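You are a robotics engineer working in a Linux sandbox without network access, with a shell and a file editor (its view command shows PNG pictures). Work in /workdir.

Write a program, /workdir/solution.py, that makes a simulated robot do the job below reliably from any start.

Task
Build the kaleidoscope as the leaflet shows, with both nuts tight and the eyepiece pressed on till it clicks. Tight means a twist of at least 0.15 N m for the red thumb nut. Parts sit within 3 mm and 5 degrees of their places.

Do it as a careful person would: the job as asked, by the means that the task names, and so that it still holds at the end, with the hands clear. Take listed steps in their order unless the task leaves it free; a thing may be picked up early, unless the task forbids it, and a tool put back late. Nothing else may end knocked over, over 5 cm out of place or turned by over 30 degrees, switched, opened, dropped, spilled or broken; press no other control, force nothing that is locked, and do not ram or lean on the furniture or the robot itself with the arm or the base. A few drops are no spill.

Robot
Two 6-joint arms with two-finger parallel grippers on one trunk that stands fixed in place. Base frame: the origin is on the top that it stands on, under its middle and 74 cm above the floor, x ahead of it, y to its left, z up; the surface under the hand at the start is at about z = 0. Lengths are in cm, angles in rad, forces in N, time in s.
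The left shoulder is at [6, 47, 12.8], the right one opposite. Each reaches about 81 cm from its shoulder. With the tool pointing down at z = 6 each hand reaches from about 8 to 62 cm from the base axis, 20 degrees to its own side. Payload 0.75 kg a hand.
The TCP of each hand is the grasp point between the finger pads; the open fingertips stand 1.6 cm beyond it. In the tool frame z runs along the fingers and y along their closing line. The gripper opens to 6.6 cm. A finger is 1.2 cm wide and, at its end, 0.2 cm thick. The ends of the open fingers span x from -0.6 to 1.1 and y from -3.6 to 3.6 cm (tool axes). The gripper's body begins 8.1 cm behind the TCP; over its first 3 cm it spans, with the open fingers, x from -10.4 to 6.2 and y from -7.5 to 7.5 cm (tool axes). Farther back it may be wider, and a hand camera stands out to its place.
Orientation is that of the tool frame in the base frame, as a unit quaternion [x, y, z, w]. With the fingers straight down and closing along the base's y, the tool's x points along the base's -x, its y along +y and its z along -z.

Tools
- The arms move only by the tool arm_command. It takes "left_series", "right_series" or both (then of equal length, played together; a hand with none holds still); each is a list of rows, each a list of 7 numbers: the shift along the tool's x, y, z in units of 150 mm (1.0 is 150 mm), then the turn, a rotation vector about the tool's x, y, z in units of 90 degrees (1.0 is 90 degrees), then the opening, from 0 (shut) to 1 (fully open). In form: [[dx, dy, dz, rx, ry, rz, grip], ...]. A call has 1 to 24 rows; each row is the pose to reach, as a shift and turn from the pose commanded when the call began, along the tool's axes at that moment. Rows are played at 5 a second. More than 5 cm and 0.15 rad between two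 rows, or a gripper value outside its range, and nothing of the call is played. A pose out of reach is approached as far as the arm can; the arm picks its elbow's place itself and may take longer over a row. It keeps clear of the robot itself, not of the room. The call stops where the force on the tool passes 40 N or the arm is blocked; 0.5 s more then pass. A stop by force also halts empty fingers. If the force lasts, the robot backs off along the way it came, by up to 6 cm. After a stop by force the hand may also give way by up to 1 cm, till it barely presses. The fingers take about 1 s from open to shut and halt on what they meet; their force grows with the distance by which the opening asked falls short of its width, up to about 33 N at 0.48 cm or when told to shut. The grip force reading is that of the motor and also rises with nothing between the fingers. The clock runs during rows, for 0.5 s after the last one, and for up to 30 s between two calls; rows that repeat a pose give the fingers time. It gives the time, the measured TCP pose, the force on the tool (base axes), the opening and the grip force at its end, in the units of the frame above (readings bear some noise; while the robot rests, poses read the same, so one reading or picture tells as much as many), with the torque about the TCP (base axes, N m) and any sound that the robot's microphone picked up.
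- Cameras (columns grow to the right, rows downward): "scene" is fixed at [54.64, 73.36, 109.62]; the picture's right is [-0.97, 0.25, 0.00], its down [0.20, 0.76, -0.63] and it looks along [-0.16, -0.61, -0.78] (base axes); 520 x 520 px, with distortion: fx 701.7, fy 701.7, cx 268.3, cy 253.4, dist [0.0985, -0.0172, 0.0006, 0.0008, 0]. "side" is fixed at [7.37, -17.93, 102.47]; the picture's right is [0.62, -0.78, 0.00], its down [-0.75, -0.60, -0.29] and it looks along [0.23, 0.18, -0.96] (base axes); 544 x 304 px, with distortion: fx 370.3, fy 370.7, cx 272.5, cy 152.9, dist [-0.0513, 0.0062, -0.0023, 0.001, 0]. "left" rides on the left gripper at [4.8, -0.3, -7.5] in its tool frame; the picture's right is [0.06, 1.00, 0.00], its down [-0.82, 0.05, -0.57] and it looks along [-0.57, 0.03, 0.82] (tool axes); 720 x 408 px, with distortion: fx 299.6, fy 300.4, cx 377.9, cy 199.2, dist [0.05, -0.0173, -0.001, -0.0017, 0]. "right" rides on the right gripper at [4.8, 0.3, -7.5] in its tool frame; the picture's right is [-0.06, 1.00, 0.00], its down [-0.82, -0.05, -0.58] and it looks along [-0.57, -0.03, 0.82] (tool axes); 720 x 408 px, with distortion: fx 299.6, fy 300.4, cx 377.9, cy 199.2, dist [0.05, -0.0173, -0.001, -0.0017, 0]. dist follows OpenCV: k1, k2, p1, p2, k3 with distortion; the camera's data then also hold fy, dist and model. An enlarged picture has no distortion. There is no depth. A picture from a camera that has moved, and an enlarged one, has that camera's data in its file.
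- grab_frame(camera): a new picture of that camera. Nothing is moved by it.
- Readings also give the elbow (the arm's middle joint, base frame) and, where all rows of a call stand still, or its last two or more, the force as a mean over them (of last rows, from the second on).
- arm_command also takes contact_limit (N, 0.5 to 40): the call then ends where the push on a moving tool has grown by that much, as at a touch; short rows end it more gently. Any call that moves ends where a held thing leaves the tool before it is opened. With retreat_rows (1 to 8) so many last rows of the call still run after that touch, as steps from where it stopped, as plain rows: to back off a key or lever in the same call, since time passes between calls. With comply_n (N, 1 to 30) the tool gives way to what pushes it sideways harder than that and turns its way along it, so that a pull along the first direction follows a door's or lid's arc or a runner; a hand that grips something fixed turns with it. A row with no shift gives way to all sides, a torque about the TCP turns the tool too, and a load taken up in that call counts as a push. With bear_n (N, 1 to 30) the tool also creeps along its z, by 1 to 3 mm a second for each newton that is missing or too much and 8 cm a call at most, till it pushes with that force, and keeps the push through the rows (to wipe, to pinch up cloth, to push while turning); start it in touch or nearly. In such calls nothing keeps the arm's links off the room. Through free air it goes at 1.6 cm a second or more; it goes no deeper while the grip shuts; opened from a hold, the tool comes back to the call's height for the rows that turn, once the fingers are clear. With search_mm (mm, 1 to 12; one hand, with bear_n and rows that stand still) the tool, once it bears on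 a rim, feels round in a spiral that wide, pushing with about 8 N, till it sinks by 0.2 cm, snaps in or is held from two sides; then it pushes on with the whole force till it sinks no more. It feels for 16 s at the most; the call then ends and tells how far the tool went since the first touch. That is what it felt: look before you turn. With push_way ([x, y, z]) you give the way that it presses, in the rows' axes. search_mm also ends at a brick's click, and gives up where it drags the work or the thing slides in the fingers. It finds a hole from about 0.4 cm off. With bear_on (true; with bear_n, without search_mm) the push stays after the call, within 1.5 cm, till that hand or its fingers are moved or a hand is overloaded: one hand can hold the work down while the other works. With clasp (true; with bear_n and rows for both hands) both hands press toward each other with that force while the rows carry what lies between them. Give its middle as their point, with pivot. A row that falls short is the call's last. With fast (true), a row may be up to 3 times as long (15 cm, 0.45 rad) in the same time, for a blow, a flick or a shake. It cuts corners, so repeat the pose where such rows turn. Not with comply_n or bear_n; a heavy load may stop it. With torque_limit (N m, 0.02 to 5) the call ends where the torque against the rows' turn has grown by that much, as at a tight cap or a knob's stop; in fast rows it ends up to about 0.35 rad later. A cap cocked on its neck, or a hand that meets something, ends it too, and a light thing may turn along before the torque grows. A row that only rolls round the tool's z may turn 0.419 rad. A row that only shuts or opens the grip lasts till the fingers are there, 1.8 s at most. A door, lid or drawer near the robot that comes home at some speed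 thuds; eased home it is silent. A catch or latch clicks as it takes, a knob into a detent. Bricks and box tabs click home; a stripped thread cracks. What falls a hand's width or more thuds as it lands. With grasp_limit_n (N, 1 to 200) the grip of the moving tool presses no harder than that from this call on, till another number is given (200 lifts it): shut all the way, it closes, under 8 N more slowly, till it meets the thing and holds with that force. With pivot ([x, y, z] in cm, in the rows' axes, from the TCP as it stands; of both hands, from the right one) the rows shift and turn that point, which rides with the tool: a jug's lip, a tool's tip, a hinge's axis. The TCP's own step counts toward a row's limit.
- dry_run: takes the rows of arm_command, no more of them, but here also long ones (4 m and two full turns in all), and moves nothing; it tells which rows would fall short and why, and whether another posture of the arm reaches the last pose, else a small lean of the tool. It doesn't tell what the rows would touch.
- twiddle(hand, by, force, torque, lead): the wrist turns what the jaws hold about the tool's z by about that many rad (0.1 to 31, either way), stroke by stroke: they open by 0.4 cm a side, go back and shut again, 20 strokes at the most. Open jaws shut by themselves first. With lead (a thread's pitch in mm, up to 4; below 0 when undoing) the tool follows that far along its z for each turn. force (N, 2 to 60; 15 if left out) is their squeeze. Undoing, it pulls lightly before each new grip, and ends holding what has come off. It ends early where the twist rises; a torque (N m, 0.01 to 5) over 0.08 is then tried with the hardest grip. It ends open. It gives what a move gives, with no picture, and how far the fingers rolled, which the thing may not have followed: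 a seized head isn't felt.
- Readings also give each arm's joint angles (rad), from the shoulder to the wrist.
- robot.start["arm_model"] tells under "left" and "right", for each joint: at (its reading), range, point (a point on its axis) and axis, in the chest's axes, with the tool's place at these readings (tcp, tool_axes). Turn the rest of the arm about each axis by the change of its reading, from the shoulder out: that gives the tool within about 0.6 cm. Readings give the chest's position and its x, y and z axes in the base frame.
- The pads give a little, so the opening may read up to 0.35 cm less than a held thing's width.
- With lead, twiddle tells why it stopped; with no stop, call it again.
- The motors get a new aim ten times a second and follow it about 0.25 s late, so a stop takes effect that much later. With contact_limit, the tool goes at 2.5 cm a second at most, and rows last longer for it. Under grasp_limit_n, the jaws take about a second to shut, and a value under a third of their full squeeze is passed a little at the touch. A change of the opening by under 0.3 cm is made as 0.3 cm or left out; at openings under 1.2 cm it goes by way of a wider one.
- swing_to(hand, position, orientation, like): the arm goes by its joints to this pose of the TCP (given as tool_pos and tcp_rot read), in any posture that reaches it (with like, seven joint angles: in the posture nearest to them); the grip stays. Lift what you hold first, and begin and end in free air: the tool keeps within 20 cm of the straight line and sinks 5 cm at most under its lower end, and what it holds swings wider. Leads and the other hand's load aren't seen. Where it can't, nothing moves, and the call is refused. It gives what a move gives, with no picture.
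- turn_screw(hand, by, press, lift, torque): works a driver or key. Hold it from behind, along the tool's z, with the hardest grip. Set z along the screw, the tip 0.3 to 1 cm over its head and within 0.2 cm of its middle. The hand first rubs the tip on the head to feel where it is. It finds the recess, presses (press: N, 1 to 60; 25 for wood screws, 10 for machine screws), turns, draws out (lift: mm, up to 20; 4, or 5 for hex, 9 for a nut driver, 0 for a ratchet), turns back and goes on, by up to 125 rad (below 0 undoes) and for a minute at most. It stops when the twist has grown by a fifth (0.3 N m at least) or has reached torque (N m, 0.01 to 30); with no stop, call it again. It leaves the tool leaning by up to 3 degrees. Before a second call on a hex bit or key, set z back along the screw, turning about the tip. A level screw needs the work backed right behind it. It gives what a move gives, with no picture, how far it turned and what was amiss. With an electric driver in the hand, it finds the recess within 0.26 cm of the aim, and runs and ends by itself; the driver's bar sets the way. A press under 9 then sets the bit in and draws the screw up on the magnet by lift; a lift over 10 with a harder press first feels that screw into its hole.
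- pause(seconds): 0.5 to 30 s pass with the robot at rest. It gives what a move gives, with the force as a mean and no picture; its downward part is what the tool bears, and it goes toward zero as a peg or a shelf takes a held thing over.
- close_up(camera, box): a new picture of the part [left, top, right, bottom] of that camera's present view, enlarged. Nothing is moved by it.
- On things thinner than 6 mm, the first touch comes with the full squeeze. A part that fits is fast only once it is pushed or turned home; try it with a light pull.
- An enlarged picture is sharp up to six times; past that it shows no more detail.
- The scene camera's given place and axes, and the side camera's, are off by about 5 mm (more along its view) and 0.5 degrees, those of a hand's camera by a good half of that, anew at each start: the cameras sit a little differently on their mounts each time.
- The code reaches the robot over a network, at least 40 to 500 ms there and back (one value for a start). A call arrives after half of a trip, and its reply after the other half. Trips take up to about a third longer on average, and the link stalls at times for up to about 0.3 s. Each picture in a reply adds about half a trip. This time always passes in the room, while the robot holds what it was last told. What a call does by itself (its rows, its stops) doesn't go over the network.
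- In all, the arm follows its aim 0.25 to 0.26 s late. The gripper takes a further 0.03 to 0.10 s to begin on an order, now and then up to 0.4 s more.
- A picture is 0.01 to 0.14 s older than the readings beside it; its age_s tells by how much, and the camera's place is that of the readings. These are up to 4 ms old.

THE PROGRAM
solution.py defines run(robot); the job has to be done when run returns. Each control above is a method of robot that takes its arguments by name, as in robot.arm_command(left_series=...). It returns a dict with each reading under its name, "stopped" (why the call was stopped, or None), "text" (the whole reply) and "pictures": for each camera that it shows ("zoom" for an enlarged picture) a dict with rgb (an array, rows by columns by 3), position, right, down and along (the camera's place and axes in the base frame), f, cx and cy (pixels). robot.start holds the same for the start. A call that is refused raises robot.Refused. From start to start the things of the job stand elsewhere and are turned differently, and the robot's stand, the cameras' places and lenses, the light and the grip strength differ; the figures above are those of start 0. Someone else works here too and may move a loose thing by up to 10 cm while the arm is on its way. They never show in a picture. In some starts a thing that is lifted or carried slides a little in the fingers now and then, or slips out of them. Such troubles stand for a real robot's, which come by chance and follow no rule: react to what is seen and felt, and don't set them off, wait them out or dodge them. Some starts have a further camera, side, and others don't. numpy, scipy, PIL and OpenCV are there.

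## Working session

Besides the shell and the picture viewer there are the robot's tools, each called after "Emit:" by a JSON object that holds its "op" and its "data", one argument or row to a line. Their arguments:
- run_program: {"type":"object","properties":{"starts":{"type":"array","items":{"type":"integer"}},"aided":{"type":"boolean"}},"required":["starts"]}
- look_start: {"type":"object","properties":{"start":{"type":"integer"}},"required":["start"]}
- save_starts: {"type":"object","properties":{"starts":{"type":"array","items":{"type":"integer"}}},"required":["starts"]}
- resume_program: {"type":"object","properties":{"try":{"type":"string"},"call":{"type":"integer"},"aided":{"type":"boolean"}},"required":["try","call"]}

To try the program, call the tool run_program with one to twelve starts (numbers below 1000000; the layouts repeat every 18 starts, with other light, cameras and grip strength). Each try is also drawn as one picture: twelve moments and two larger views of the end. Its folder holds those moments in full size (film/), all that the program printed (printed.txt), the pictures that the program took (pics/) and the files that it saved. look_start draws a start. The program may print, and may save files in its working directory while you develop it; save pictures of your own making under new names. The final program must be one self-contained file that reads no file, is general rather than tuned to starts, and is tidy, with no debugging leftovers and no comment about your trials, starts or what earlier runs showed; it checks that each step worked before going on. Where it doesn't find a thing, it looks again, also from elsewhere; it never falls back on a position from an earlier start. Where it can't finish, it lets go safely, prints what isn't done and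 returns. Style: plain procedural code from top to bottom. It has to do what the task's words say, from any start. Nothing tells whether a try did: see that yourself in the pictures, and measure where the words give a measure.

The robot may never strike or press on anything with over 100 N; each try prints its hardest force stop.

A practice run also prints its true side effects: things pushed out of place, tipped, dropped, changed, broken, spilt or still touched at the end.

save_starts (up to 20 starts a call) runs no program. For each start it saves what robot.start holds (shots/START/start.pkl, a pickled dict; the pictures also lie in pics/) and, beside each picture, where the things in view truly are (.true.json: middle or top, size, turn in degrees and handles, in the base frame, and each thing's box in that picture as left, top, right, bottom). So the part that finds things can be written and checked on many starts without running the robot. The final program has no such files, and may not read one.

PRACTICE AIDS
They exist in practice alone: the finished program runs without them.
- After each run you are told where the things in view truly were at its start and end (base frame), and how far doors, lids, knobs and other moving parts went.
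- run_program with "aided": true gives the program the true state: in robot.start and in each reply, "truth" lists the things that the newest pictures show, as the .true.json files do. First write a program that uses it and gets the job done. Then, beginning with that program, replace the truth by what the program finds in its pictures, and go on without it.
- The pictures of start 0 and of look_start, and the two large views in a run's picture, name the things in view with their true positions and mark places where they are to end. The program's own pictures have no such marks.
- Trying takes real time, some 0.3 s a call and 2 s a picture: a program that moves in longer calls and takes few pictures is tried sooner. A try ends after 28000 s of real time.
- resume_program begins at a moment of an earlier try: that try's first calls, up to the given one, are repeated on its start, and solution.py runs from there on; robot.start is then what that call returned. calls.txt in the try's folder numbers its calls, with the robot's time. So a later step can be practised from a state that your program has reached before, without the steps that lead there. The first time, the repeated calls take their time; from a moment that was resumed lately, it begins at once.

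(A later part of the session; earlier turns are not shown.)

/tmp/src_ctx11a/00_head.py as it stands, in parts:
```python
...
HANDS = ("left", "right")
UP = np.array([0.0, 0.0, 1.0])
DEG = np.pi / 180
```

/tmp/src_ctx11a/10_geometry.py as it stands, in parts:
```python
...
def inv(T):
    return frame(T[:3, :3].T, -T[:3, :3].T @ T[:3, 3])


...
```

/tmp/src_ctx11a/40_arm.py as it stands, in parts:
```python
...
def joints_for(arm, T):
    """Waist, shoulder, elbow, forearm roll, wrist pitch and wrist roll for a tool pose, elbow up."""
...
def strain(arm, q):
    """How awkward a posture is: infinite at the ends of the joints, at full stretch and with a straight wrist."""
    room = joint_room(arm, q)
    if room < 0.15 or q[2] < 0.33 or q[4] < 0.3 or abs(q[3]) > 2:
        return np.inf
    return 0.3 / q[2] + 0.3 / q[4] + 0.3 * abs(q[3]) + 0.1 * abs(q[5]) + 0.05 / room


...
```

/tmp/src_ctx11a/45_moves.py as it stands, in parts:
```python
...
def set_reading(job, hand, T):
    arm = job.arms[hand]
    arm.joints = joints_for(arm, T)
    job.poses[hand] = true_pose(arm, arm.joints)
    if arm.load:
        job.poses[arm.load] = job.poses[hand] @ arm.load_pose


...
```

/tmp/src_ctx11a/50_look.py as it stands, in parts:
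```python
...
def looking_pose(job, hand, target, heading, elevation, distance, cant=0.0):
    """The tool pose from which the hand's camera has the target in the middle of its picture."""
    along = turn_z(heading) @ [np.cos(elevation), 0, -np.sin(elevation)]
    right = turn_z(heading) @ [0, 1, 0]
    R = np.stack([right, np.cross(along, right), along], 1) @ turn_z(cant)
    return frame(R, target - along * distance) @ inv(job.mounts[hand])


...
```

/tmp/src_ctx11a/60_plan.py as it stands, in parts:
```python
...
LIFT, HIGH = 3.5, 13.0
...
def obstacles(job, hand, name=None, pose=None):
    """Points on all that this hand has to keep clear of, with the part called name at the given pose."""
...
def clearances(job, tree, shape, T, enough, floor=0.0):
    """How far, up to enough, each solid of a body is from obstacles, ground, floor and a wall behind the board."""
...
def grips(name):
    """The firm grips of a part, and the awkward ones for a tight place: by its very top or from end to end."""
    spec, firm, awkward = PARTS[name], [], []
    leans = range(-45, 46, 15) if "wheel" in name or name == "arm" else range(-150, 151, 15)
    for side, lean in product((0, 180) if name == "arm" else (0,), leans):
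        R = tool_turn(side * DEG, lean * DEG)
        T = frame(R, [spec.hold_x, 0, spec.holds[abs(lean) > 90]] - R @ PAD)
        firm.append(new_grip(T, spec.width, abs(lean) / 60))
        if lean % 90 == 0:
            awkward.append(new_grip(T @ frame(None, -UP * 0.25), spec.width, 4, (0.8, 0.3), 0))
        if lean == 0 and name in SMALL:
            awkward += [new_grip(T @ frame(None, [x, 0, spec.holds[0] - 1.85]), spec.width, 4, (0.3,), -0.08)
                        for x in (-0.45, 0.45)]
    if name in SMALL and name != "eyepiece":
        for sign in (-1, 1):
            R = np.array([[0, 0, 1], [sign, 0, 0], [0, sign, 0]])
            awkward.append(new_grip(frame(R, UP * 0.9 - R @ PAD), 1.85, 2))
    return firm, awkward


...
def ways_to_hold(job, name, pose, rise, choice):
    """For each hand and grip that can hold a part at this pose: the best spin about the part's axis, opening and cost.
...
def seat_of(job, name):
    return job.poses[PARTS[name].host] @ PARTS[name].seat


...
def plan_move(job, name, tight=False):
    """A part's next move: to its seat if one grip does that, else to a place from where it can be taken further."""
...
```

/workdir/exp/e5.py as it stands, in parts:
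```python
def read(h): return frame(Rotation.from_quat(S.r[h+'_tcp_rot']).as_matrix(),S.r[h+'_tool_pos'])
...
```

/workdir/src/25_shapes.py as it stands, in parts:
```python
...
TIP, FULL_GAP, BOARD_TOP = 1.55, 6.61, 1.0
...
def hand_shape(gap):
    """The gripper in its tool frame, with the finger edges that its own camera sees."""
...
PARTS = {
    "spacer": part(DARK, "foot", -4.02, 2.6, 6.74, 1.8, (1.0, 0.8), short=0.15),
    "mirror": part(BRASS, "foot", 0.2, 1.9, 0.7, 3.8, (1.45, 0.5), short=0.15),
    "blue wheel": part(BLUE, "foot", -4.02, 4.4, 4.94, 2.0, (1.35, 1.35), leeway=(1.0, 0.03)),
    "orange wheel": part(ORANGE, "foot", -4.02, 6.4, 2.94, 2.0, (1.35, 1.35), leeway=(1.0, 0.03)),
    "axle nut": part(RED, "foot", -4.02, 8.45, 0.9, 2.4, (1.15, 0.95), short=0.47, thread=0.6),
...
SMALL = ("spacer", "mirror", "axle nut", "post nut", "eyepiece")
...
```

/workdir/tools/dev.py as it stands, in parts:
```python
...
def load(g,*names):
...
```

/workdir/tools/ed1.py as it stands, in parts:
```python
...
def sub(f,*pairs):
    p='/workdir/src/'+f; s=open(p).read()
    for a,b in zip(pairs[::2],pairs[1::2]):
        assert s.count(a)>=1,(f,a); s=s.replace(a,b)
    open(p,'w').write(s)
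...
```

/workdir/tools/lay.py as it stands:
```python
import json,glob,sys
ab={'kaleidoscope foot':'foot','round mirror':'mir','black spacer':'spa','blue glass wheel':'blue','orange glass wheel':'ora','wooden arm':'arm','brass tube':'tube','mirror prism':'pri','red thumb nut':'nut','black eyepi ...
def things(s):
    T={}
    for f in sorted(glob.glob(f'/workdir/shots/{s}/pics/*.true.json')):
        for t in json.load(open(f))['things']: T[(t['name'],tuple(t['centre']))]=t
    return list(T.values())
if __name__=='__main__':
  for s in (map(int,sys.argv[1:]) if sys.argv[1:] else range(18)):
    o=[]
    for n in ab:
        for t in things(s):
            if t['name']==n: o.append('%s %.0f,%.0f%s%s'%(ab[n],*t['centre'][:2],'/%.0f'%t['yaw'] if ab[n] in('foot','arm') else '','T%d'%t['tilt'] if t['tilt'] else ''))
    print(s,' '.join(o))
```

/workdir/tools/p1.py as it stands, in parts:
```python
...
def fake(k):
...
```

```bash
cd /workdir && cat tools/x.sh tools/p1.py tools/ln3.py exp/e42.py; cat exp/e40.py | head -60; cat tools/ev.sh; ls /tmp/ln_*; df -h /workdir | tail -1
```

```text
#!/bin/bash
cd /workdir; cat src/*.py "$@" > solution.py; python3 -m py_compile solution.py && echo built $(wc -l < solution.py)
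from dev import *
from lay import things
load(globals(),'00','10','20','25','30','40','45','50','55','60','62','70')
TRUE={'spacer':'black spacer','mirror':'round mirror','blue wheel':'blue glass wheel','orange wheel':'orange glass wheel','arm':'wooden arm','tube':'brass tube','prism':'mirror prism','axle nut':'red thumb nut','post nut':'red thumb nut','eyepiece':'black eyepiece'}
def fake(k):
    s=pickle.load(open(f'shots/{k}/start.pkl','rb')); th=things(k)
    job=SimpleNamespace(arms={h:new_arm(s,h) for h in HANDS},poses={'base':np.eye(4)},shapes=all_shapes(),seats={},clicked=False,mounts={},failures=0,rng=np.random.default_rng(0))
    take_readings(job,s)
    g=lambda n:[t for t in th if n in t['name']]
    b=g('board')[0]; job.poses['board']=job.poses['leaflet']=frame(turn_z((b['yaw']+90)*DEG),[*b['centre'][:2],0]); f=g('foot')[0]; job.poses['foot']=frame(turn_z(f['yaw']*DEG),[*f['centre'][:2],1])
    for n,tn in TRUE.items():
        t=g(tn)[n=='post nut']; H=job.shapes[n].cloud[:,2].max()
        job.poses[n]=frame(turn_z(t['yaw']*DEG)@turn_y(t['tilt']*DEG),t['centre'])@frame(None,[0,0,-H/2])
    for h,arm in job.arms.items():
        job.mounts[h]=arm.read_mount; T=looking_pose(job,h,job.poses['foot'][:3,3]+UP*7,(-80 if h=='left' else 80)*DEG,33*DEG,44); set_reading(job,h,T)
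    return job
if __name__=='__main__':
  for k in map(int,sys.argv[1:]):
    job=fake(k); o=[]; t0=time.time()
    for n in PARTS:
        s=n+':'
        for hop in range(4):
            m=plan_move(job,n)
            if m is None: s+=' NONE'; break
            s+=' %s%.0f(%.1f)%s'%(m.hand[0],np.arccos(np.clip(-m.grip[2,2],-1,1))/DEG,m.cost,'' if m.place is None else '>%d,%d/%d'%(*m.place[:2,3],lean_of(m.place)/DEG))
            if m.place is None: break
            job.poses[n]=m.place
        job.poses[n]=seat_of(job,n); o.append(s)
    print(k,'%.0fs'%(time.time()-t0),'; '.join(o),flush=True)
from ln import *
for run,name,p in CASES:
    R=rounds(run,name); wide=[n for n,m in R if m is None]
    for n in (wide[0],wide[2]) if len(wide)>2 else wide[:1]:
        job,V=get(run,n); job.poses.pop(name,None); t=time.time()
        for leaning in (False,True):
            P=likely_places(job,V,name,grid(np.array([p[0]+3,p[1]-2,0]),(16,16),0.5),(0,1.2),leaning)
            print(run,name,n,len(V),leaning,'%.0fs'%(time.time()-t),[(middle_of(job,name,T).round(1).tolist(),round(lean_of(T)/DEG)) for T in P[:2]],flush=True)
        k=[k for k,m in R if m is not None and size((m-p)[:2])<4][0]; j2,V2=get(run,k); j2.poses.pop(name,None)
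        T,s=best_pose(j2,V2,name,P[0]); print('    close %.2f'%s,middle_of(job,name,T),round(lean_of(T)/DEG),'true',p)
        if s>.62: pickle.dump((j2.poses,j2.seats,T),open('/tmp/ln_%s.pkl'%run,'wb'))

DEV.dropped=set(); DEV.carry=0
_follow2=follow
def follow(job,hand,path,push=(0,0,0)):
    arm=job.arms[hand]
    if not hasattr(DEV,'rng'):
        DEV.rng=np.random.default_rng(int(job.robot.start['pictures']['scene']['rgb'].sum())%100003); DEV.victims=set(DEV.rng.choice(list(PARTS),4,replace=False)); say('VICTIMS',DEV.victims)
    if DEV.carry and arm.load in DEV.victims and arm.load not in DEV.dropped and len(path)>3:
        DEV.dropped.add(arm.load); k=int(DEV.rng.integers(1,len(path))); _follow2(job,hand,path[:k],push)
        say('DROP',arm.load,'%d/%d'%(k,len(path)),job.poses[arm.load][:3,3]); o=arm.opening
        set_opening(job,hand,min(arm.load_width+0.7,FULL_GAP)); glide(job,hand,job.poses[hand]@frame(None,[0,0,-2.5])); r=set_opening(job,hand,o)
        say('DROPPED',arm.load,'truth',truth_now(job,arm.load),'grips',grips_it(job,hand))
        return {**DEV.last,'stopped':'dropped'}
    return _follow2(job,hand,path,push)
_travel2=travel
def travel(job,*a,**k):
    DEV.carry=1
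    try: return _travel2(job,*a,**k)
    finally: DEV.carry=0

def snap(job,name,times):
    cube=box_corners([-1]*3,[1]*3)
    for _ in range(times):
        T=job.poses.pop(name); middle=middle_of(job,name,T)
        radius=np.linalg.norm(apply(T,job.shapes[name].cloud)-middle,axis=1).max()+0.3
        V=_look(job,middle+0.7*cube,2,middle+radius*cube)
        job.poses[name]=T; t=truth_now(job,name); job.poses.pop(name)
        n=store('flip_'+name,views=[pack(v) for v in V],poses=dict(job.poses),T=T,truth=t,name=name)
        r=_best_pose(job,V,name,T); job.poses[name]=T
        say('SNAP d%d'%n,name,'meant %.0f'%(lean_of(T)/DEG),'got %.0f score %.2f'%(lean_of(r[0])/DEG,r[1]),'truth',t)
def turn_over(job,name,times=3):
    firm,awk=grips(name)
    for _ in range(4):
        if name not in job.poses and not search_for(job,name): return False
        if lean_of(job.poses[name])>2.8: return True
        stand_by(job); groups=spare_places(job,name); places=list(groups[-1]); k=int(job.rng.integers(len(places)))
        picks=ways_to_hold(job,name,job.poses[name],LIFT,firm)
        stops=[SimpleNamespace(place=p,ways=ways_to_hold(job,name,p,LIFT,firm),to_go=0.5*((i+k)%len(places))) for i,p in enumerate(places)]
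        move=best_move(picks,stops)
        if not move:
            for g in groups[1:-1]:
                for p in g:
                    w=ways_to_hold(job,name,p,LIFT,firm); o=best_move(w,stops[:len(places)])
                    if o: stops.append(SimpleNamespace(place=p,ways=w,to_go=o.cost+1))
                move=best_move(picks,stops)
                if move: break
        say('TURN',name,brief(move))
        if not move: return False
        if pick_up(job,name,move): put_down(job,move.hand,name,move.place@frame(turn_z(move.spin)),move.release)
        free_hands(job)
        if name in job.poses: snap(job,name,times if lean_of(job.poses[name])>2.8 else min(times,1))
    return False
#!/bin/bash
# events of a run: failures, losses, stops, sounds
for d in /workdir/runs/$1*; do echo "== $(basename $d) $(tail -1 $d/printed.txt)"; grep -E "LOSE|-> False|-> None cpu.*plan|plan_move.*-> None|is_seated.*False|heard|stopped|search_for|set_aside|ALT" $d/log.txt | grep -v "torque grew\|sank and bears\|heard: snap\|plan_move [a-z ]* True" | sed 's/foot [0-9.]*\/[0-9]* mm[^|]*|//; s/ foot (\[.*//; s/ cpu.*//; s/  */ /g; s/the commanded pose is now the measured one//; s/arm_command//' | cut -c1-${3:-150} | head -${2:-12}; done
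/tmp/ln_040_start200.pkl
/tmp/ln_040_start206.pkl
/dev/vda        252G   17G   65G  21% /
```

```bash
cd /workdir && cat exp/h3.py exp/e41.py; cat tools/ed1.py; ls runs | tail -40
```

```text
# ======== dev harness
import pickle, time, os
np.set_printoptions(precision=2,suppress=True,linewidth=200)
TRUE={'spacer':'black spacer','mirror':'round mirror','blue wheel':'blue glass wheel','orange wheel':'orange glass wheel','arm':'wooden arm','tube':'brass tube','prism':'mirror prism','axle nut':'red thumb nut','post nut':'red thumb nut','eyepiece':'black eyepiece'}
DEV=SimpleNamespace(t=0,n=0,job=None,fits=0,verbose=True,truth=None,depth=0,save=True)
class Count:
    def __init__(s,r): s.r=r; s.start=r.start; s.Refused=r.Refused; DEV.truth=r.start.get('truth')
    def __getattr__(s,k):
        f=getattr(s.r,k)
        def g(**kw):
            DEV.n+=1; r=f(**kw); DEV.last=r; DEV.t=r.get('t',DEV.t)
            if r.get('truth'): DEV.truth=r['truth']
            ex=[l for l in r['text'].split('\n') if l and not l.startswith(('left_','right_','left joints allow','right joints allow','chest','t:','truth','stops so far'))] if k not in('grab_frame','close_up') else []
            if ex: say('   !',k,ex)
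            return r
        return g
def say(*a):
    with open('log.txt','a') as f: print('%4.0f #%d'%(DEV.t,DEV.n),' '*DEV.depth,*a,file=f)
def pack(v):
    v=SimpleNamespace(**{**vars(v),'blockers':[(SimpleNamespace(solids=s.solids,balls=s.balls),T) for s,T in v.blockers]})
    d=dict(v.__dict__); d['gain']=getattr(v,'gain',np.ones(3)); d['image']=cv2.imencode('.jpg',np.clip(v.image/d['gain']+.5,0,255).astype(np.uint8),[cv2.IMWRITE_JPEG_QUALITY,95,cv2.IMWRITE_JPEG_SAMPLING_FACTOR,cv2.IMWRITE_JPEG_SAMPLING_FACTOR_444])[1]
    return {k:x for k,x in d.items() if k in('image','f','centre','width','height','holder','mount','blockers','camera','gain')}
def store(tag,**d):
    DEV.fits+=1
    if DEV.save: pickle.dump(d,open('d%03d_%s.pkl'%(DEV.fits,tag.replace(' ','_')),'wb'))
    return DEV.fits
def truth_now(job,name):
    for c in ('scene','side'):
        if c in job.mounts and DEV.truth:
            r=job.robot.grab_frame(camera=c); L=[t for t in r.get('truth',[]) if t['name']==TRUE.get(name,'kaleidoscope '+name)]
            if L:
                t=min(L,key=lambda t:size(np.array(t['centre'])-job.poses[name][:3,3]) if name in job.poses else 0); return t['centre'],t['yaw'],t['tilt'],t['foot_top_z']
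def brief(x):
    if isinstance(x,dict) and 'text' in x: return 'stop' if x['stopped'] else 'ok'
    if isinstance(x,dict): return {k:round(float(v),2) for k,v in x.items()}
    if isinstance(x,SimpleNamespace) and hasattr(x,'hand'): return '%s lean %.0f cost %.1f open %.1f place %s'%(x.hand,np.arccos(np.clip(-x.grip[2,2],-1,1))/DEG,x.cost,x.opening,None if x.place is None else (x.place[:3,3],round(lean_of(x.place)/DEG)))
    if isinstance(x,list) and len(x)>6: return len(x)
    if isinstance(x,np.ndarray) and x.shape==(4,4): return x[:3,3]
    if isinstance(x,list) and x and not isinstance(x[0],str): return len(x)
    return x if not callable(x) else ''
def trace(*names,only_false=False):
    for n in names:
        def w(f,n=n):
            def g(job,*a,**k):
                DEV.depth+=1; t=time.process_time()
                try: r=f(job,*a,**k)
                finally: DEV.depth-=1
                if not only_false or not r: say(n,*[brief(x) for x in a],'->',brief(r),'cpu %.1f'%(time.process_time()-t))
                return r
            return g
        if n in globals(): globals()[n]=w(globals()[n])
def state(job,h):
    r=DEV.last; return 'F %s T %s gap %s'%(r.get(h+'_contact_force'),r.get(h+'_ft_torque'),r.get(h+'_finger_gap'))
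_adjust=adjust
def adjust(poses,shapes,sightings,ties,slack=.25):
    fit=_adjust(poses,shapes,sightings,ties,slack)
    if getattr(DEV,'insight',0) and not getattr(DEV,'inrel',0): DEV.fit=(poses,sightings,ties,fit); DEV.full=getattr(DEV,"full",0)+1
    return fit
_sight=sight
def sight(job,hand,names,*a,**k):
    before=dict(job.poses); DEV.full=0; DEV.insight=1; ok=_sight(job,hand,names,*a,**k); DEV.insight=0; poses,si,ties,fit=DEV.fit; m={n:match(fit,n)[0] for _,n in si}; V=list({id(v):v for v,_ in si}.values())
    n=store('sight_'+names[-1],views=[pack(v) for v in V],before=before,start=poses,after=fit.poses,names=list(m),ties=ties,matches=m)
    o=[]
    for x in m:
        e=pose_error(inv(before[x])@fit.poses[x]); o.append('%s %.2f/%.0f mm%s deg%s'%(x,m[x],match(fit,x)[1],((fit.poses[x][:3,3]-before[x][:3,3])*10).round(1),(e[:3]/DEG).round(1)))
    say(' sight d%d'%n,hand,len(V),'ALT' if DEV.full>1 else '','' if ok else 'UNSEEN',' | '.join(o)); return ok
_glide=glide
def glide(job,hand,goal,stride=1.5,**k):
    r=_glide(job,hand,goal,stride,**k)
    if getattr(DEV,'trail',None) is not None: arm=job.arms[hand]; DEV.trail.append('mm%s dq%s drift%s %s'%(((job.poses[hand][:3,3]-goal[:3,3])*10).round(1),((arm.joints-readings_for(arm,goal))/DEG).round(1),(arm.drift/DEG).round(1),state(job,hand)))
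    if stride==.8: L=job.arms[hand].load; say('  glide err mm',((job.poses[hand][:3,3]-goal[:3,3])*10).round(1),'over seat %.2f'%height_over_seat(job,L) if L else '',state(job,hand))
    return r
_settle=settle
def settle(job,hand,goal,*a,**k):
    n=DEV.n; DEV.trail=[]; r=_settle(job,hand,goal,*a,**k); say('  settle',r,DEV.n-n,((job.poses[hand][:3,3]-goal[:3,3])*10).round(1)); T=DEV.trail; DEV.trail=None
    if not r:
        for l in T: say('    trail',l)
        say('    trail q',job.arms[hand].joints,'d%d'%store('held',views=[pack(still_view(job,c,job.poses[hand][None,:3,3],8)) for c in job.mounts if in_view(job,c,job.poses[hand][:3,3])],poses=dict(job.poses),goal=goal))
    return r
_roll=roll
def roll(job,hand,angle,*a,**k):
    t=DEV.t; q=job.arms[hand].joints[5]; p=job.poses[hand][:3,3]; r=_roll(job,hand,angle,*a,**k)
    if 0<angle<.1: say('  wring went %.1f'%((job.arms[hand].joints[5]-q)/DEG),state(job,hand),'nut',[t and t[1] for t in [truth_now(job,n) for n in ('axle nut' if 'arm' not in job.seats else 'post nut','foot')]])
    elif angle>0: say('  roll %.2f went %.2f in %.1fs'%(angle,job.arms[hand].joints[5]-q,DEV.t-t),((job.poses[hand][:3,3]-p)*10).round(1),state(job,hand))
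    return r
_seated=is_seated
def is_seated(job,hand,name):
    r=_seated(job,hand,name); off=inv(seat_of(job,name))@job.poses[name] if name in job.poses else np.eye(4); say('is_seated',name,r,off[:3,3],'lean %.1f'%(lean_of(off)/DEG),'truth',truth_now(job,name),'foot',truth_now(job,'foot')); return r
_best_pose=best_pose
def best_pose(job,views,name,T):
    r=_best_pose(job,views,name,T); say('  best_pose',name,'%.2f'%r[1],middle_of(job,name,r[0]),'lean %.0f'%(lean_of(r[0])/DEG)); return r
_follow=follow
def follow(job,hand,path,push=(0,0,0)):
    r=_follow(job,hand,path,push)
    if size(push)>5: say('  push %.0f'%size(push),job.poses[hand][:3,3],state(job,hand))
    return r
_lose=lose
def lose(job,name):
    say('LOSE',name,job.poses[name][:3,3],'truth',truth_now(job,name)); _lose(job,name)
_new_job=new_job
def new_job(robot): DEV.job=_new_job(Count(robot)); return DEV.job
_balance=balance
def balance(job,view,*a):
    _balance(job,view,*a); view.gain=FELT_LEVEL/job.greys.get(view.camera,np.full(3,FELT_LEVEL))
_look=look_round
def look_round(job,*a,**k):
    V=_look(job,*a,**k); say('look_round d%d'%store('round',views=[pack(v) for v in V],poses=dict(job.poses),seats=dict(job.seats),truth=job.robot.start.get('truth'),now=DEV.truth),len(V)); return V
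trace('mount_part','plan_move','pick_up','put_down','insert','screw_down','calibrate_arms','search_for','set_aside','press_on','find_foot_again','find_station','find_fixture','do_step')
trace('travel',only_false=True)
def variant():
    for k in range(99):
        try: os.mkdir('/tmp/var/%d'%k); print('VARIANT',k); return k
        except FileExistsError: pass
_rel=best_relative
def best_relative(*a):
    DEV.inrel=1; r=_rel(*a); DEV.inrel=0; return r
_sits=sits_right
def sits_right(job,name,held=False):
    r=_sits(job,name,held)
    if held: off=inv(seat_of(job,name))@job.poses[name]; h=np.array([PARTS[name].hold_x,0,PARTS[name].holds[0]]); say('  held_in',name,r,apply(off,h)-h,'lean %.1f'%(lean_of(off)/DEG))
    return r
trace('step_aside','way_as_held',only_false=True)
trace('wring')
def arm_truth(job):
    a,f=truth_now(job,'arm'),truth_now(job,'foot'); return a and f and (a[1]-f[1]+180)%360-180
_straighten=straighten_arm
def straighten_arm(job,hand):
    a=heading_of(job.seats['arm'][:3,0])/DEG; t=arm_truth(job); _straighten(job,hand); say('STRAIGHTEN',hand,'%.1f'%a,'truth',t,'->',arm_truth(job))
def do_step(job,name):
    for n in ('axle nut','mirror','eyepiece','post nut'): say('TURNED',n,turn_over(job,n))
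    return False
import re
def sub(f,*pairs):
    p='/workdir/src/'+f; s=open(p).read()
    for a,b in zip(pairs[::2],pairs[1::2]):
        assert s.count(a)>=1,(f,a); s=s.replace(a,b)
    open(p,'w').write(s)
if __name__=='__main__':
  sub('20_solids.py',
 'both face normals, spacing, stuff; solids','both face normals and spacing; solids','np.zeros((0, 14))','np.zeros((0, 13))',
 'normal_b, spacing, stuff):\n    rows = np.zeros((len(points), 14))\n    rows[:, 0:3], rows[:, 3:6], rows[:, 6:9], rows[:, 9:12] = points, tangent, normal_a, normal_b\n    rows[:, 12], rows[:, 13] = spacing, stuff\n',
 'normal_b, spacing):\n    rows = np.zeros((len(points), 13))\n    rows[:, 0:3], rows[:, 3:6], rows[:, 6:9], rows[:, 9:12], rows[:, 12] = points, tangent, normal_a, normal_b, spacing\n',
 'def add_line(shape, a, b, normal_a, normal_b, stuff)','def add_line(shape, a, b, normal_a, normal_b)',
 'size(b - a) / count, stuff)','size(b - a) / count)',
 'normal_b, stuff, at=(0, 0))','normal_b, at=(0, 0))','2 * np.pi * radius / count, stuff)','2 * np.pi * radius / count)',
 '(2 * side_j - 1), stuff)','(2 * side_j - 1))','if convex and stuff is not None and k','if convex and k','normals[k], stuff, at)','normals[k], at)',
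 'if stuff is not None and z1 - z0 > 0.15','if z1 - z0 > 0.15','r1, z1, stuff))','r1, z1))','r1, z1, stuff in shape.cones','r1, z1 in shape.cones','0.3 * to_eye, stuff)','0.3 * to_eye)',
 '    return result\n','    return result\n\n\n# ---------------------------------------------------------------- the things\n\n')
  p='/workdir/src/25_shapes.py'; L=open(p).read().split('\n')
  L=[re.sub(r', (DARK|WALNUT|BRASS|ANY|PAPER)(?=[,)])','',l) if ('add_line' in l or 'add_circle' in l) else l for l in L]
  open(p,'w').write('\n'.join(L).replace('PAPER, ANY = range(9)','PAPER = range(8)'))
  sub('30_vision.py','PIXEL_SHIFT, FELT_LEVEL, ALIKE = 0.25, 135.0, 0.0','PIXEL_SHIFT, FELT_LEVEL = 0.25, 135.0',
 '    if stuff == FELT:\n        return ramp(red + yellow, 0.25, 0.1)\n    return np.ones_like(level)\n','    return ramp(red + yellow, 0.25, 0.1)\n',
 ' < 0, stuff=rows[:, 13].astype(int),',' < 0,',
 '    inside, outside = colours[:, :-6], colours[:, 6:]\n    contrast = here / ((inside + outside).mean(2) / 2 + 40)\n','    contrast = here / ((colours[:, :-6] + colours[:, 6:]).mean(2) / 2 + 40)\n',
 '    for stuff in set(samples.stuff[samples.outline]):\n        rows = samples.outline & (samples.stuff == stuff)\n        merit[rows] *= 1 - ALIKE + ALIKE * likeness(inside[rows], stuff)\n','')
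  sub('60_plan.py','LIFT = 3.5\n','LIFT, HIGH = 3.5, 13.0\n',
 'return np.maximum(np.where(on_board, BOARD_TOP, 0.0), job.lowest)','return np.where(on_board, BOARD_TOP, 0.0)',
 'def clearances(job, tree, shape, T, enough):\n    """How far each solid of a body is from the obstacles and the ground, up to enough."""','def clearances(job, tree, shape, T, enough, floor=0.0):\n    """How far each solid of a body is from the obstacles, the ground and the height floor, up to enough."""',
 'max(BOARD_TOP, job.lowest)','max(BOARD_TOP, floor)','(corners[:, 2] - ground_at(job, corners, 0.4)).min()','(corners[:, 2] - np.maximum(ground_at(job, corners, 0.4), floor)).min()',
 '''def room_at(job, hand, tree, q, enough):
    arm = job.arms[hand]
    T = true_pose(arm, q)
    room = clearances(job, tree, hand_shape(round(max(arm.gap, arm.opening), 1)), T, enough).min()
''','''def room_at(job, hand, tree, q, enough, floor=0.0):
    arm = job.arms[hand]
    T = true_pose(arm, q)
    room = clearances(job, tree, hand_shape(round(max(arm.gap, arm.opening), 1)), T, enough, floor).min()
''',
 '''    """Goes to a pose by the lowest free way. Tells whether it got there with all that it held."""''',
 '''    """Goes to a pose by a free way: low with a load, else over all that may stand unseen. Tells whether it got there."""''',
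 '''    for wanted, (rise, descent, arch) in product((margin, margin / 2.5), rises):
''','''    wishes = [(margin, HIGH)] * (not arm.load and size((goal - job.poses[hand])[:2, 3]) > 4) + [(margin, 0), (margin / 2.5, 0)]
    for (wanted, floor), (rise, descent, arch) in product(wishes, rises):
''',
 '''        legs = ((across[::-1] + [a], wanted), (up, room_at(job, hand, tree, first, wanted) - 0.3),
                (down, room_at(job, hand, tree, last, wanted) - 0.3))
        if all(room_at(job, hand, tree, q, wanted) >= needed for leg, needed in legs for q in leg):
''','''        legs = (([a] + across[::-1], wanted, floor), (up, near_first, 0), (down, near_last, 0))
        if all(room_at(job, hand, tree, q, wanted, low) >= min(needed, wanted) for leg, needed, low in legs for q in leg):
''',
 '''    rises = sorted(''','''    near_first, near_last = (room_at(job, hand, tree, q, margin) - 0.3 for q in (first, last))
    rises = sorted(''',
 '''                if T[2, 2] < 0.05 and abs(T[2, 1]) < 0.6 and apply(T, [[6.2, 0, -7], [-9.4, 0, -10]])[:, 2].min() > 0.5:
''','''                cameras = apply(T, [[6.2, 0, -7], [-9.4, 0, -10]])
                if T[2, 2] < 0.05 and abs(T[2, 1]) < 0.6 and cameras[:, 2].min() > 0.5:
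''',
 '''                        cost = max(strain(arm, q) for q in postures) + 2 * abs(T[2, 1])
''','''                        low_over_table = any(point[2] < 4 and ground_at(job, point) == 0 for point in cameras)
                        cost = max(strain(arm, q) for q in postures) + 2 * abs(T[2, 1]) + 2 * low_over_table
''')
  sub('62_survey.py','room_at(job, hand, tree, q, margin) >= margin','room_at(job, hand, tree, q, margin, HIGH) >= margin')
036_start20336
036_start3001
036_start31415
036_start4517
036_start45678
036_start5229
036_start6850
036_start77777
036_start7783
036_start9122
037_start900
037_start901
037_start902
037_start903
037_start904
037_start905
037_start906
037_start907
037_start908
037_start909
037_start910
037_start911
038_start912
038_start913
038_start914
038_start915
038_start916
038_start917
039_start28
039_start3
039_start43
039_start913
040_start200
040_start201
040_start202
040_start203
040_start204
040_start205
040_start206
040_start207
```

```bash
cd /workdir && cat > tools/ln4.py <<'EOF'
from p1 import *
for k,name in ((200,'arm'),(206,'orange wheel')):
    poses,seats,T=pickle.load(open(f'/tmp/ln_040_start{k}.pkl','rb'))
    job=fake(k%18); job.poses.update({n:p for n,p in poses.items() if n not in HANDS}); job.seats=seats; job.poses[name]=T
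    for h,arm in job.arms.items():
        set_reading(job,h,looking_pose(job,h,job.poses['foot'][:3,3]+UP*7,(-80 if h=='left' else 80)*DEG,33*DEG,44))
    print(name,(inv(job.poses['foot'])@T).round(2))
    for f in (0,3):
        job.failures=f; t=time.time(); m=plan_move(job,name)
        print(f,'%.0fs'%(time.time()-t),m and (m.hand,round(m.cost,1),m.place is not None and m.place[:3,3], m.width))
EOF
./py tools/ln4.py
```

```text
arm [[ 1.    0.02  0.01 11.41]
 [-0.03  0.86  0.51  8.69]
 [-0.   -0.51  0.86  1.34]
 [ 0.    0.    0.    1.  ]]
0 0s None
3 0s None
orange wheel [[ 0.55 -0.01  0.83 11.35]
 [ 0.    1.    0.01  1.32]
 [-0.83 -0.    0.55  4.68]
 [ 0.    0.    0.    1.  ]]
0 0s ('right', np.float64(2.3), False, 2.0)
3 0s ('right', np.float64(3.4), False, 2.0)
```

```bash
cd /workdir && cat > tools/ln5.py <<'EOF'
from p1 import *
k,name=200,'arm'
poses,seats,T=pickle.load(open(f'/tmp/ln_040_start{k}.pkl','rb'))
job=fake(k%18); job.poses.update({n:p for n,p in poses.items() if n not in HANDS}); job.seats=seats; job.poses[name]=T
for h,arm in job.arms.items():
    set_reading(job,h,looking_pose(job,h,job.poses['foot'][:3,3]+UP*7,(-80 if h=='left' else 80)*DEG,33*DEG,44))
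firm,awk=grips(name); spec=PARTS[name]
print({n:(inv(job.poses['foot'])@p)[:3,3].round(1).tolist() for n,p in job.poses.items() if n in job.shapes})
print('puts',list(ways_to_hold(job,name,seat_of(job,name),spec.entry+1.5,firm)))
print('picks',list(ways_to_hold(job,name,T,LIFT,firm+awk)))
for h,arm in job.arms.items():
    tree=obstacles(job,h,name,T)
    for g in firm[3::7]+awk:
        S=T@g.pose
        print(h,round(strain(arm,joints_for(arm,S)),1),[clearances(job,tree,hand_shape(round(min(g.width+sp,FULL_GAP),1)),S,1.5).round(1).tolist() for sp in g.spares[-1:]])
EOF
./py tools/ln5.py
```

```text
{'board': [0.7, 11.6, -1.0], 'leaflet': [0.7, 11.6, -1.0], 'foot': [0.0, 0.0, 0.0], 'spacer': [-4.0, -0.0, 2.7], 'mirror': [0.2, 0.0, 1.9], 'blue wheel': [-4.0, 0.1, 4.4], 'orange wheel': [-4.0, -0.0, 6.4], 'arm': [11.4, 8.7, 1.3], 'tube': [21.7, 2.4, 0.1], 'prism': [-7.3, 11.4, 0.1], 'axle nut': [-3.9, 0.0, 8.5], 'post nut': [-11.5, -15.4, 0.1], 'eyepiece': [-25.4, -13.5, -0.1]}
puts [('left', 5), ('left', 6), ('left', 7), ('left', 8), ('right', 1), ('right', 2), ('right', 3), ('right', 4), ('right', 9), ('right', 10), ('right', 11), ('right', 12), ('right', 13)]
picks []
left inf [[0.4, 1.5, 0.0, 1.5, -0.2, 1.5, 1.5, 1.5]]
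left inf [[0.0, 1.5, 0.4, 1.5, -0.3, 1.5, 1.5, 1.5]]
left inf [[0.2, 1.5, 0.2, 1.5, -0.3, 1.5, 1.5, 1.5]]
left inf [[0.2, 1.5, 0.2, 1.5, -0.3, 1.5, 1.5, 1.5]]
right 1.0 [[0.4, 1.5, 0.0, 1.5, -0.2, 1.5, 1.5, 1.5]]
right 1.0 [[0.0, 1.5, 0.4, 1.5, -0.3, 1.5, 1.5, 1.5]]
right 1.1 [[0.2, 1.5, 0.2, 1.5, -0.3, 1.5, 1.5, 1.5]]
right 1.0 [[0.2, 1.5, 0.2, 1.5, -0.3, 1.5, 1.5, 1.5]]
```

```bash
cd /workdir && cat > /tmp/e.py <<'EOF'
from ed1 import sub
sub('60_plan.py','        if lean % 90 == 0:\n','        if lean % 90 == 0 or name not in SMALL:\n')
EOF
cd tools && PYTHONPATH=/workdir/tools ../py /tmp/e.py; cd ..; ./py tools/ln5.py | cut -c1-150 | sed -n 2,24p; ./py tools/ln4.py | grep -v '^ \['; tail -c 200 src/40_arm.py | cat -A | tail -5; head -3 src/45_moves.py | cat -A;  tail -2 src/45_moves.py | cat -A; head -3 src/50_look.py | cat -A
```

```text
puts [('left', 5), ('left', 6), ('left', 7), ('left', 8), ('right', 1), ('right', 2), ('right', 3), ('right', 4), ('right', 9), ('right', 10), ('right
picks []
left inf [[0.4, 1.5, 0.0, 1.5, -0.2, 1.5, 1.5, 1.5]]
left inf [[0.0, 1.5, 0.4, 1.5, -0.3, 1.5, 1.5, 1.5]]
left inf [[0.1, 1.1, 0.1, 1.5, 0.1, 1.5, 1.5, 1.3]]
left inf [[0.1, 1.5, 0.1, 1.5, -0.0, 1.5, 1.5, 1.5]]
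left inf [[0.2, 1.5, 0.2, 1.5, -0.1, 1.5, 1.5, 1.5]]
left inf [[0.2, 1.5, 0.2, 1.5, -0.3, 1.5, 1.5, 1.5]]
left inf [[0.2, 1.5, 0.2, 1.5, -0.3, 1.5, 1.5, 1.5]]
left inf [[0.1, 1.5, 0.1, 1.5, -0.3, 1.5, 1.5, 1.5]]
left inf [[0.1, 1.5, 0.1, 1.5, -0.3, 1.5, 1.5, 1.5]]
left inf [[0.1, 1.5, 0.1, 1.5, -0.3, 1.5, 1.5, 1.4]]
left inf [[0.1, 1.5, 0.1, 1.5, -0.3, 1.5, 1.5, 1.5]]
left inf [[0.2, 1.5, 0.2, 1.5, -0.3, 1.5, 1.5, 1.5]]
left inf [[0.2, 1.5, 0.2, 1.5, -0.3, 1.5, 1.5, 1.5]]
left inf [[0.2, 1.5, 0.2, 1.5, -0.2, 1.5, 1.5, 1.5]]
left inf [[0.1, 1.5, 0.1, 1.5, -0.1, 1.5, 1.5, 1.5]]
left inf [[0.1, 1.5, 0.1, 1.4, 0.1, 1.5, 0.6, 1.5]]
right 1.0 [[0.4, 1.5, 0.0, 1.5, -0.2, 1.5, 1.5, 1.5]]
right 1.0 [[0.0, 1.5, 0.4, 1.5, -0.3, 1.5, 1.5, 1.5]]
right 1.0 [[0.1, 1.1, 0.1, 1.5, 0.1, 1.5, 1.5, 1.3]]
right 1.0 [[0.1, 1.5, 0.1, 1.5, -0.0, 1.5, 1.5, 1.5]]
right 1.0 [[0.2, 1.5, 0.2, 1.5, -0.1, 1.5, 1.5, 1.5]]
arm [[ 1.    0.02  0.01 11.41]
0 0s None
3 0s None
orange wheel [[ 0.55 -0.01  0.83 11.35]
0 0s ('right', np.float64(2.3), False, 2.0)
3 0s ('right', np.float64(3.4), False, 2.0)
rm, T):$
    T = inv(small_pose(arm.errors[12:])) @ shifted(T, -arm.shoulder) @ inv(small_pose(arm.errors[6:12]))$
    q = joints_for(arm, shifted(T, arm.shoulder))$
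    return q - joint_errors(arm, q)$
$
$
$
# ---------------------------------------------------------------- moving$
        except job.robot.Refused:$
            pass$
$
# ---------------------------------------------------------------- pictures$
$
```

```bash
cd /workdir && python3 - <<'EOF'
import glob
fs=sorted(glob.glob('src/*.py'))
for i,f in enumerate(fs):
    s=open(f).read().strip('\n')+'\n'
    open(f,'w').write(s)
for f in fs: 
    L=open(f).read().split('\n'); print(f,repr(L[0][:80]),repr(L[-2][:80]))
EOF
```

```text
src/00_head.py '"""Builds the kaleidoscope in the order of its leaflet.' 'DEG = np.pi / 180'
src/10_geometry.py '# ---------------------------------------------------------------- geometry' '    return frame(R, A[:3, 3] + (B[:3, 3] - A[:3, 3]) * share)'
src/20_solids.py '# ---------------------------------------------------------------- solid models' '# ---------------------------------------------------------------- the things'
src/25_shapes.py 'DARK, WALNUT, BRASS, RED, BLUE, ORANGE, FELT, PAPER = range(8)' '                 "spacer", "mirror")'
src/30_vision.py '# ---------------------------------------------------------------- fitting model' '    return camera[:3, :2] @ np.array([columns.flat[best], rows.flat[best]]) * st'
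src/40_arm.py '# ---------------------------------------------------------------- the arms' '    return q - joint_errors(arm, q)'
src/45_moves.py '# ---------------------------------------------------------------- moving' '            pass'
src/50_look.py '# ---------------------------------------------------------------- pictures' '    return hand, job.arms[hand].joints, hand_in_foot, np.linalg.inv(2 * carry @ '
src/55_find.py '# ---------------------------------------------------------------- finding thing' '    return T, share * min(length / 20, 1)'
src/60_plan.py '# ---------------------------------------------------------------- keeping clear' '    return move if move or tight else plan_move(job, name, True)'
src/62_survey.py '# ---------------------------------------------------------------- looking round' '    return any(find_fixture(job, look_round(job, cells, count), "foot") for coun'
src/70_work.py '# ---------------------------------------------------------------- close looks' '    return job.clicked'
src/80_run.py '# ---------------------------------------------------------------- the job' '    print("Not done: " + ", ".join(job.undone) + "." if job.undone else "The kal'
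```

```bash
cd /workdir && python3 - <<'EOF'
import glob
p='src/20_solids.py'; s=open(p).read(); h='# ---------------------------------------------------------------- the things\n'
assert s.endswith(h); open(p,'w').write(s[:-len(h)].rstrip('\n')+'\n')
p='src/25_shapes.py'; s=open(p).read(); open(p,'w').write(h+'\n'+s)
for f in sorted(glob.glob('src/*.py'))[1:]:
    s=open(f).read(); open(f,'w').write('\n\n'+s)
EOF
tools/x.sh && ./py tools/lint.py solution.py s && python3 - <<'EOF'
import re
s=open('/workdir/solution.py').read()
print('triple blanks',len(re.findall(r'\n\n\n\n',s)),'headers',[len(m) for m in re.findall(r'(\n+)# -----',s)])
EOF
tools/x.sh exp/h3.py exp/e42.py
```

```text
built 2030
undefined set()
unused set()
longest line 120 lines 2030
triple blanks 0 headers [3, 3, 3, 3, 3, 3, 3, 3, 3, 3, 3, 3, 3, 3, 3]
built 2179
```

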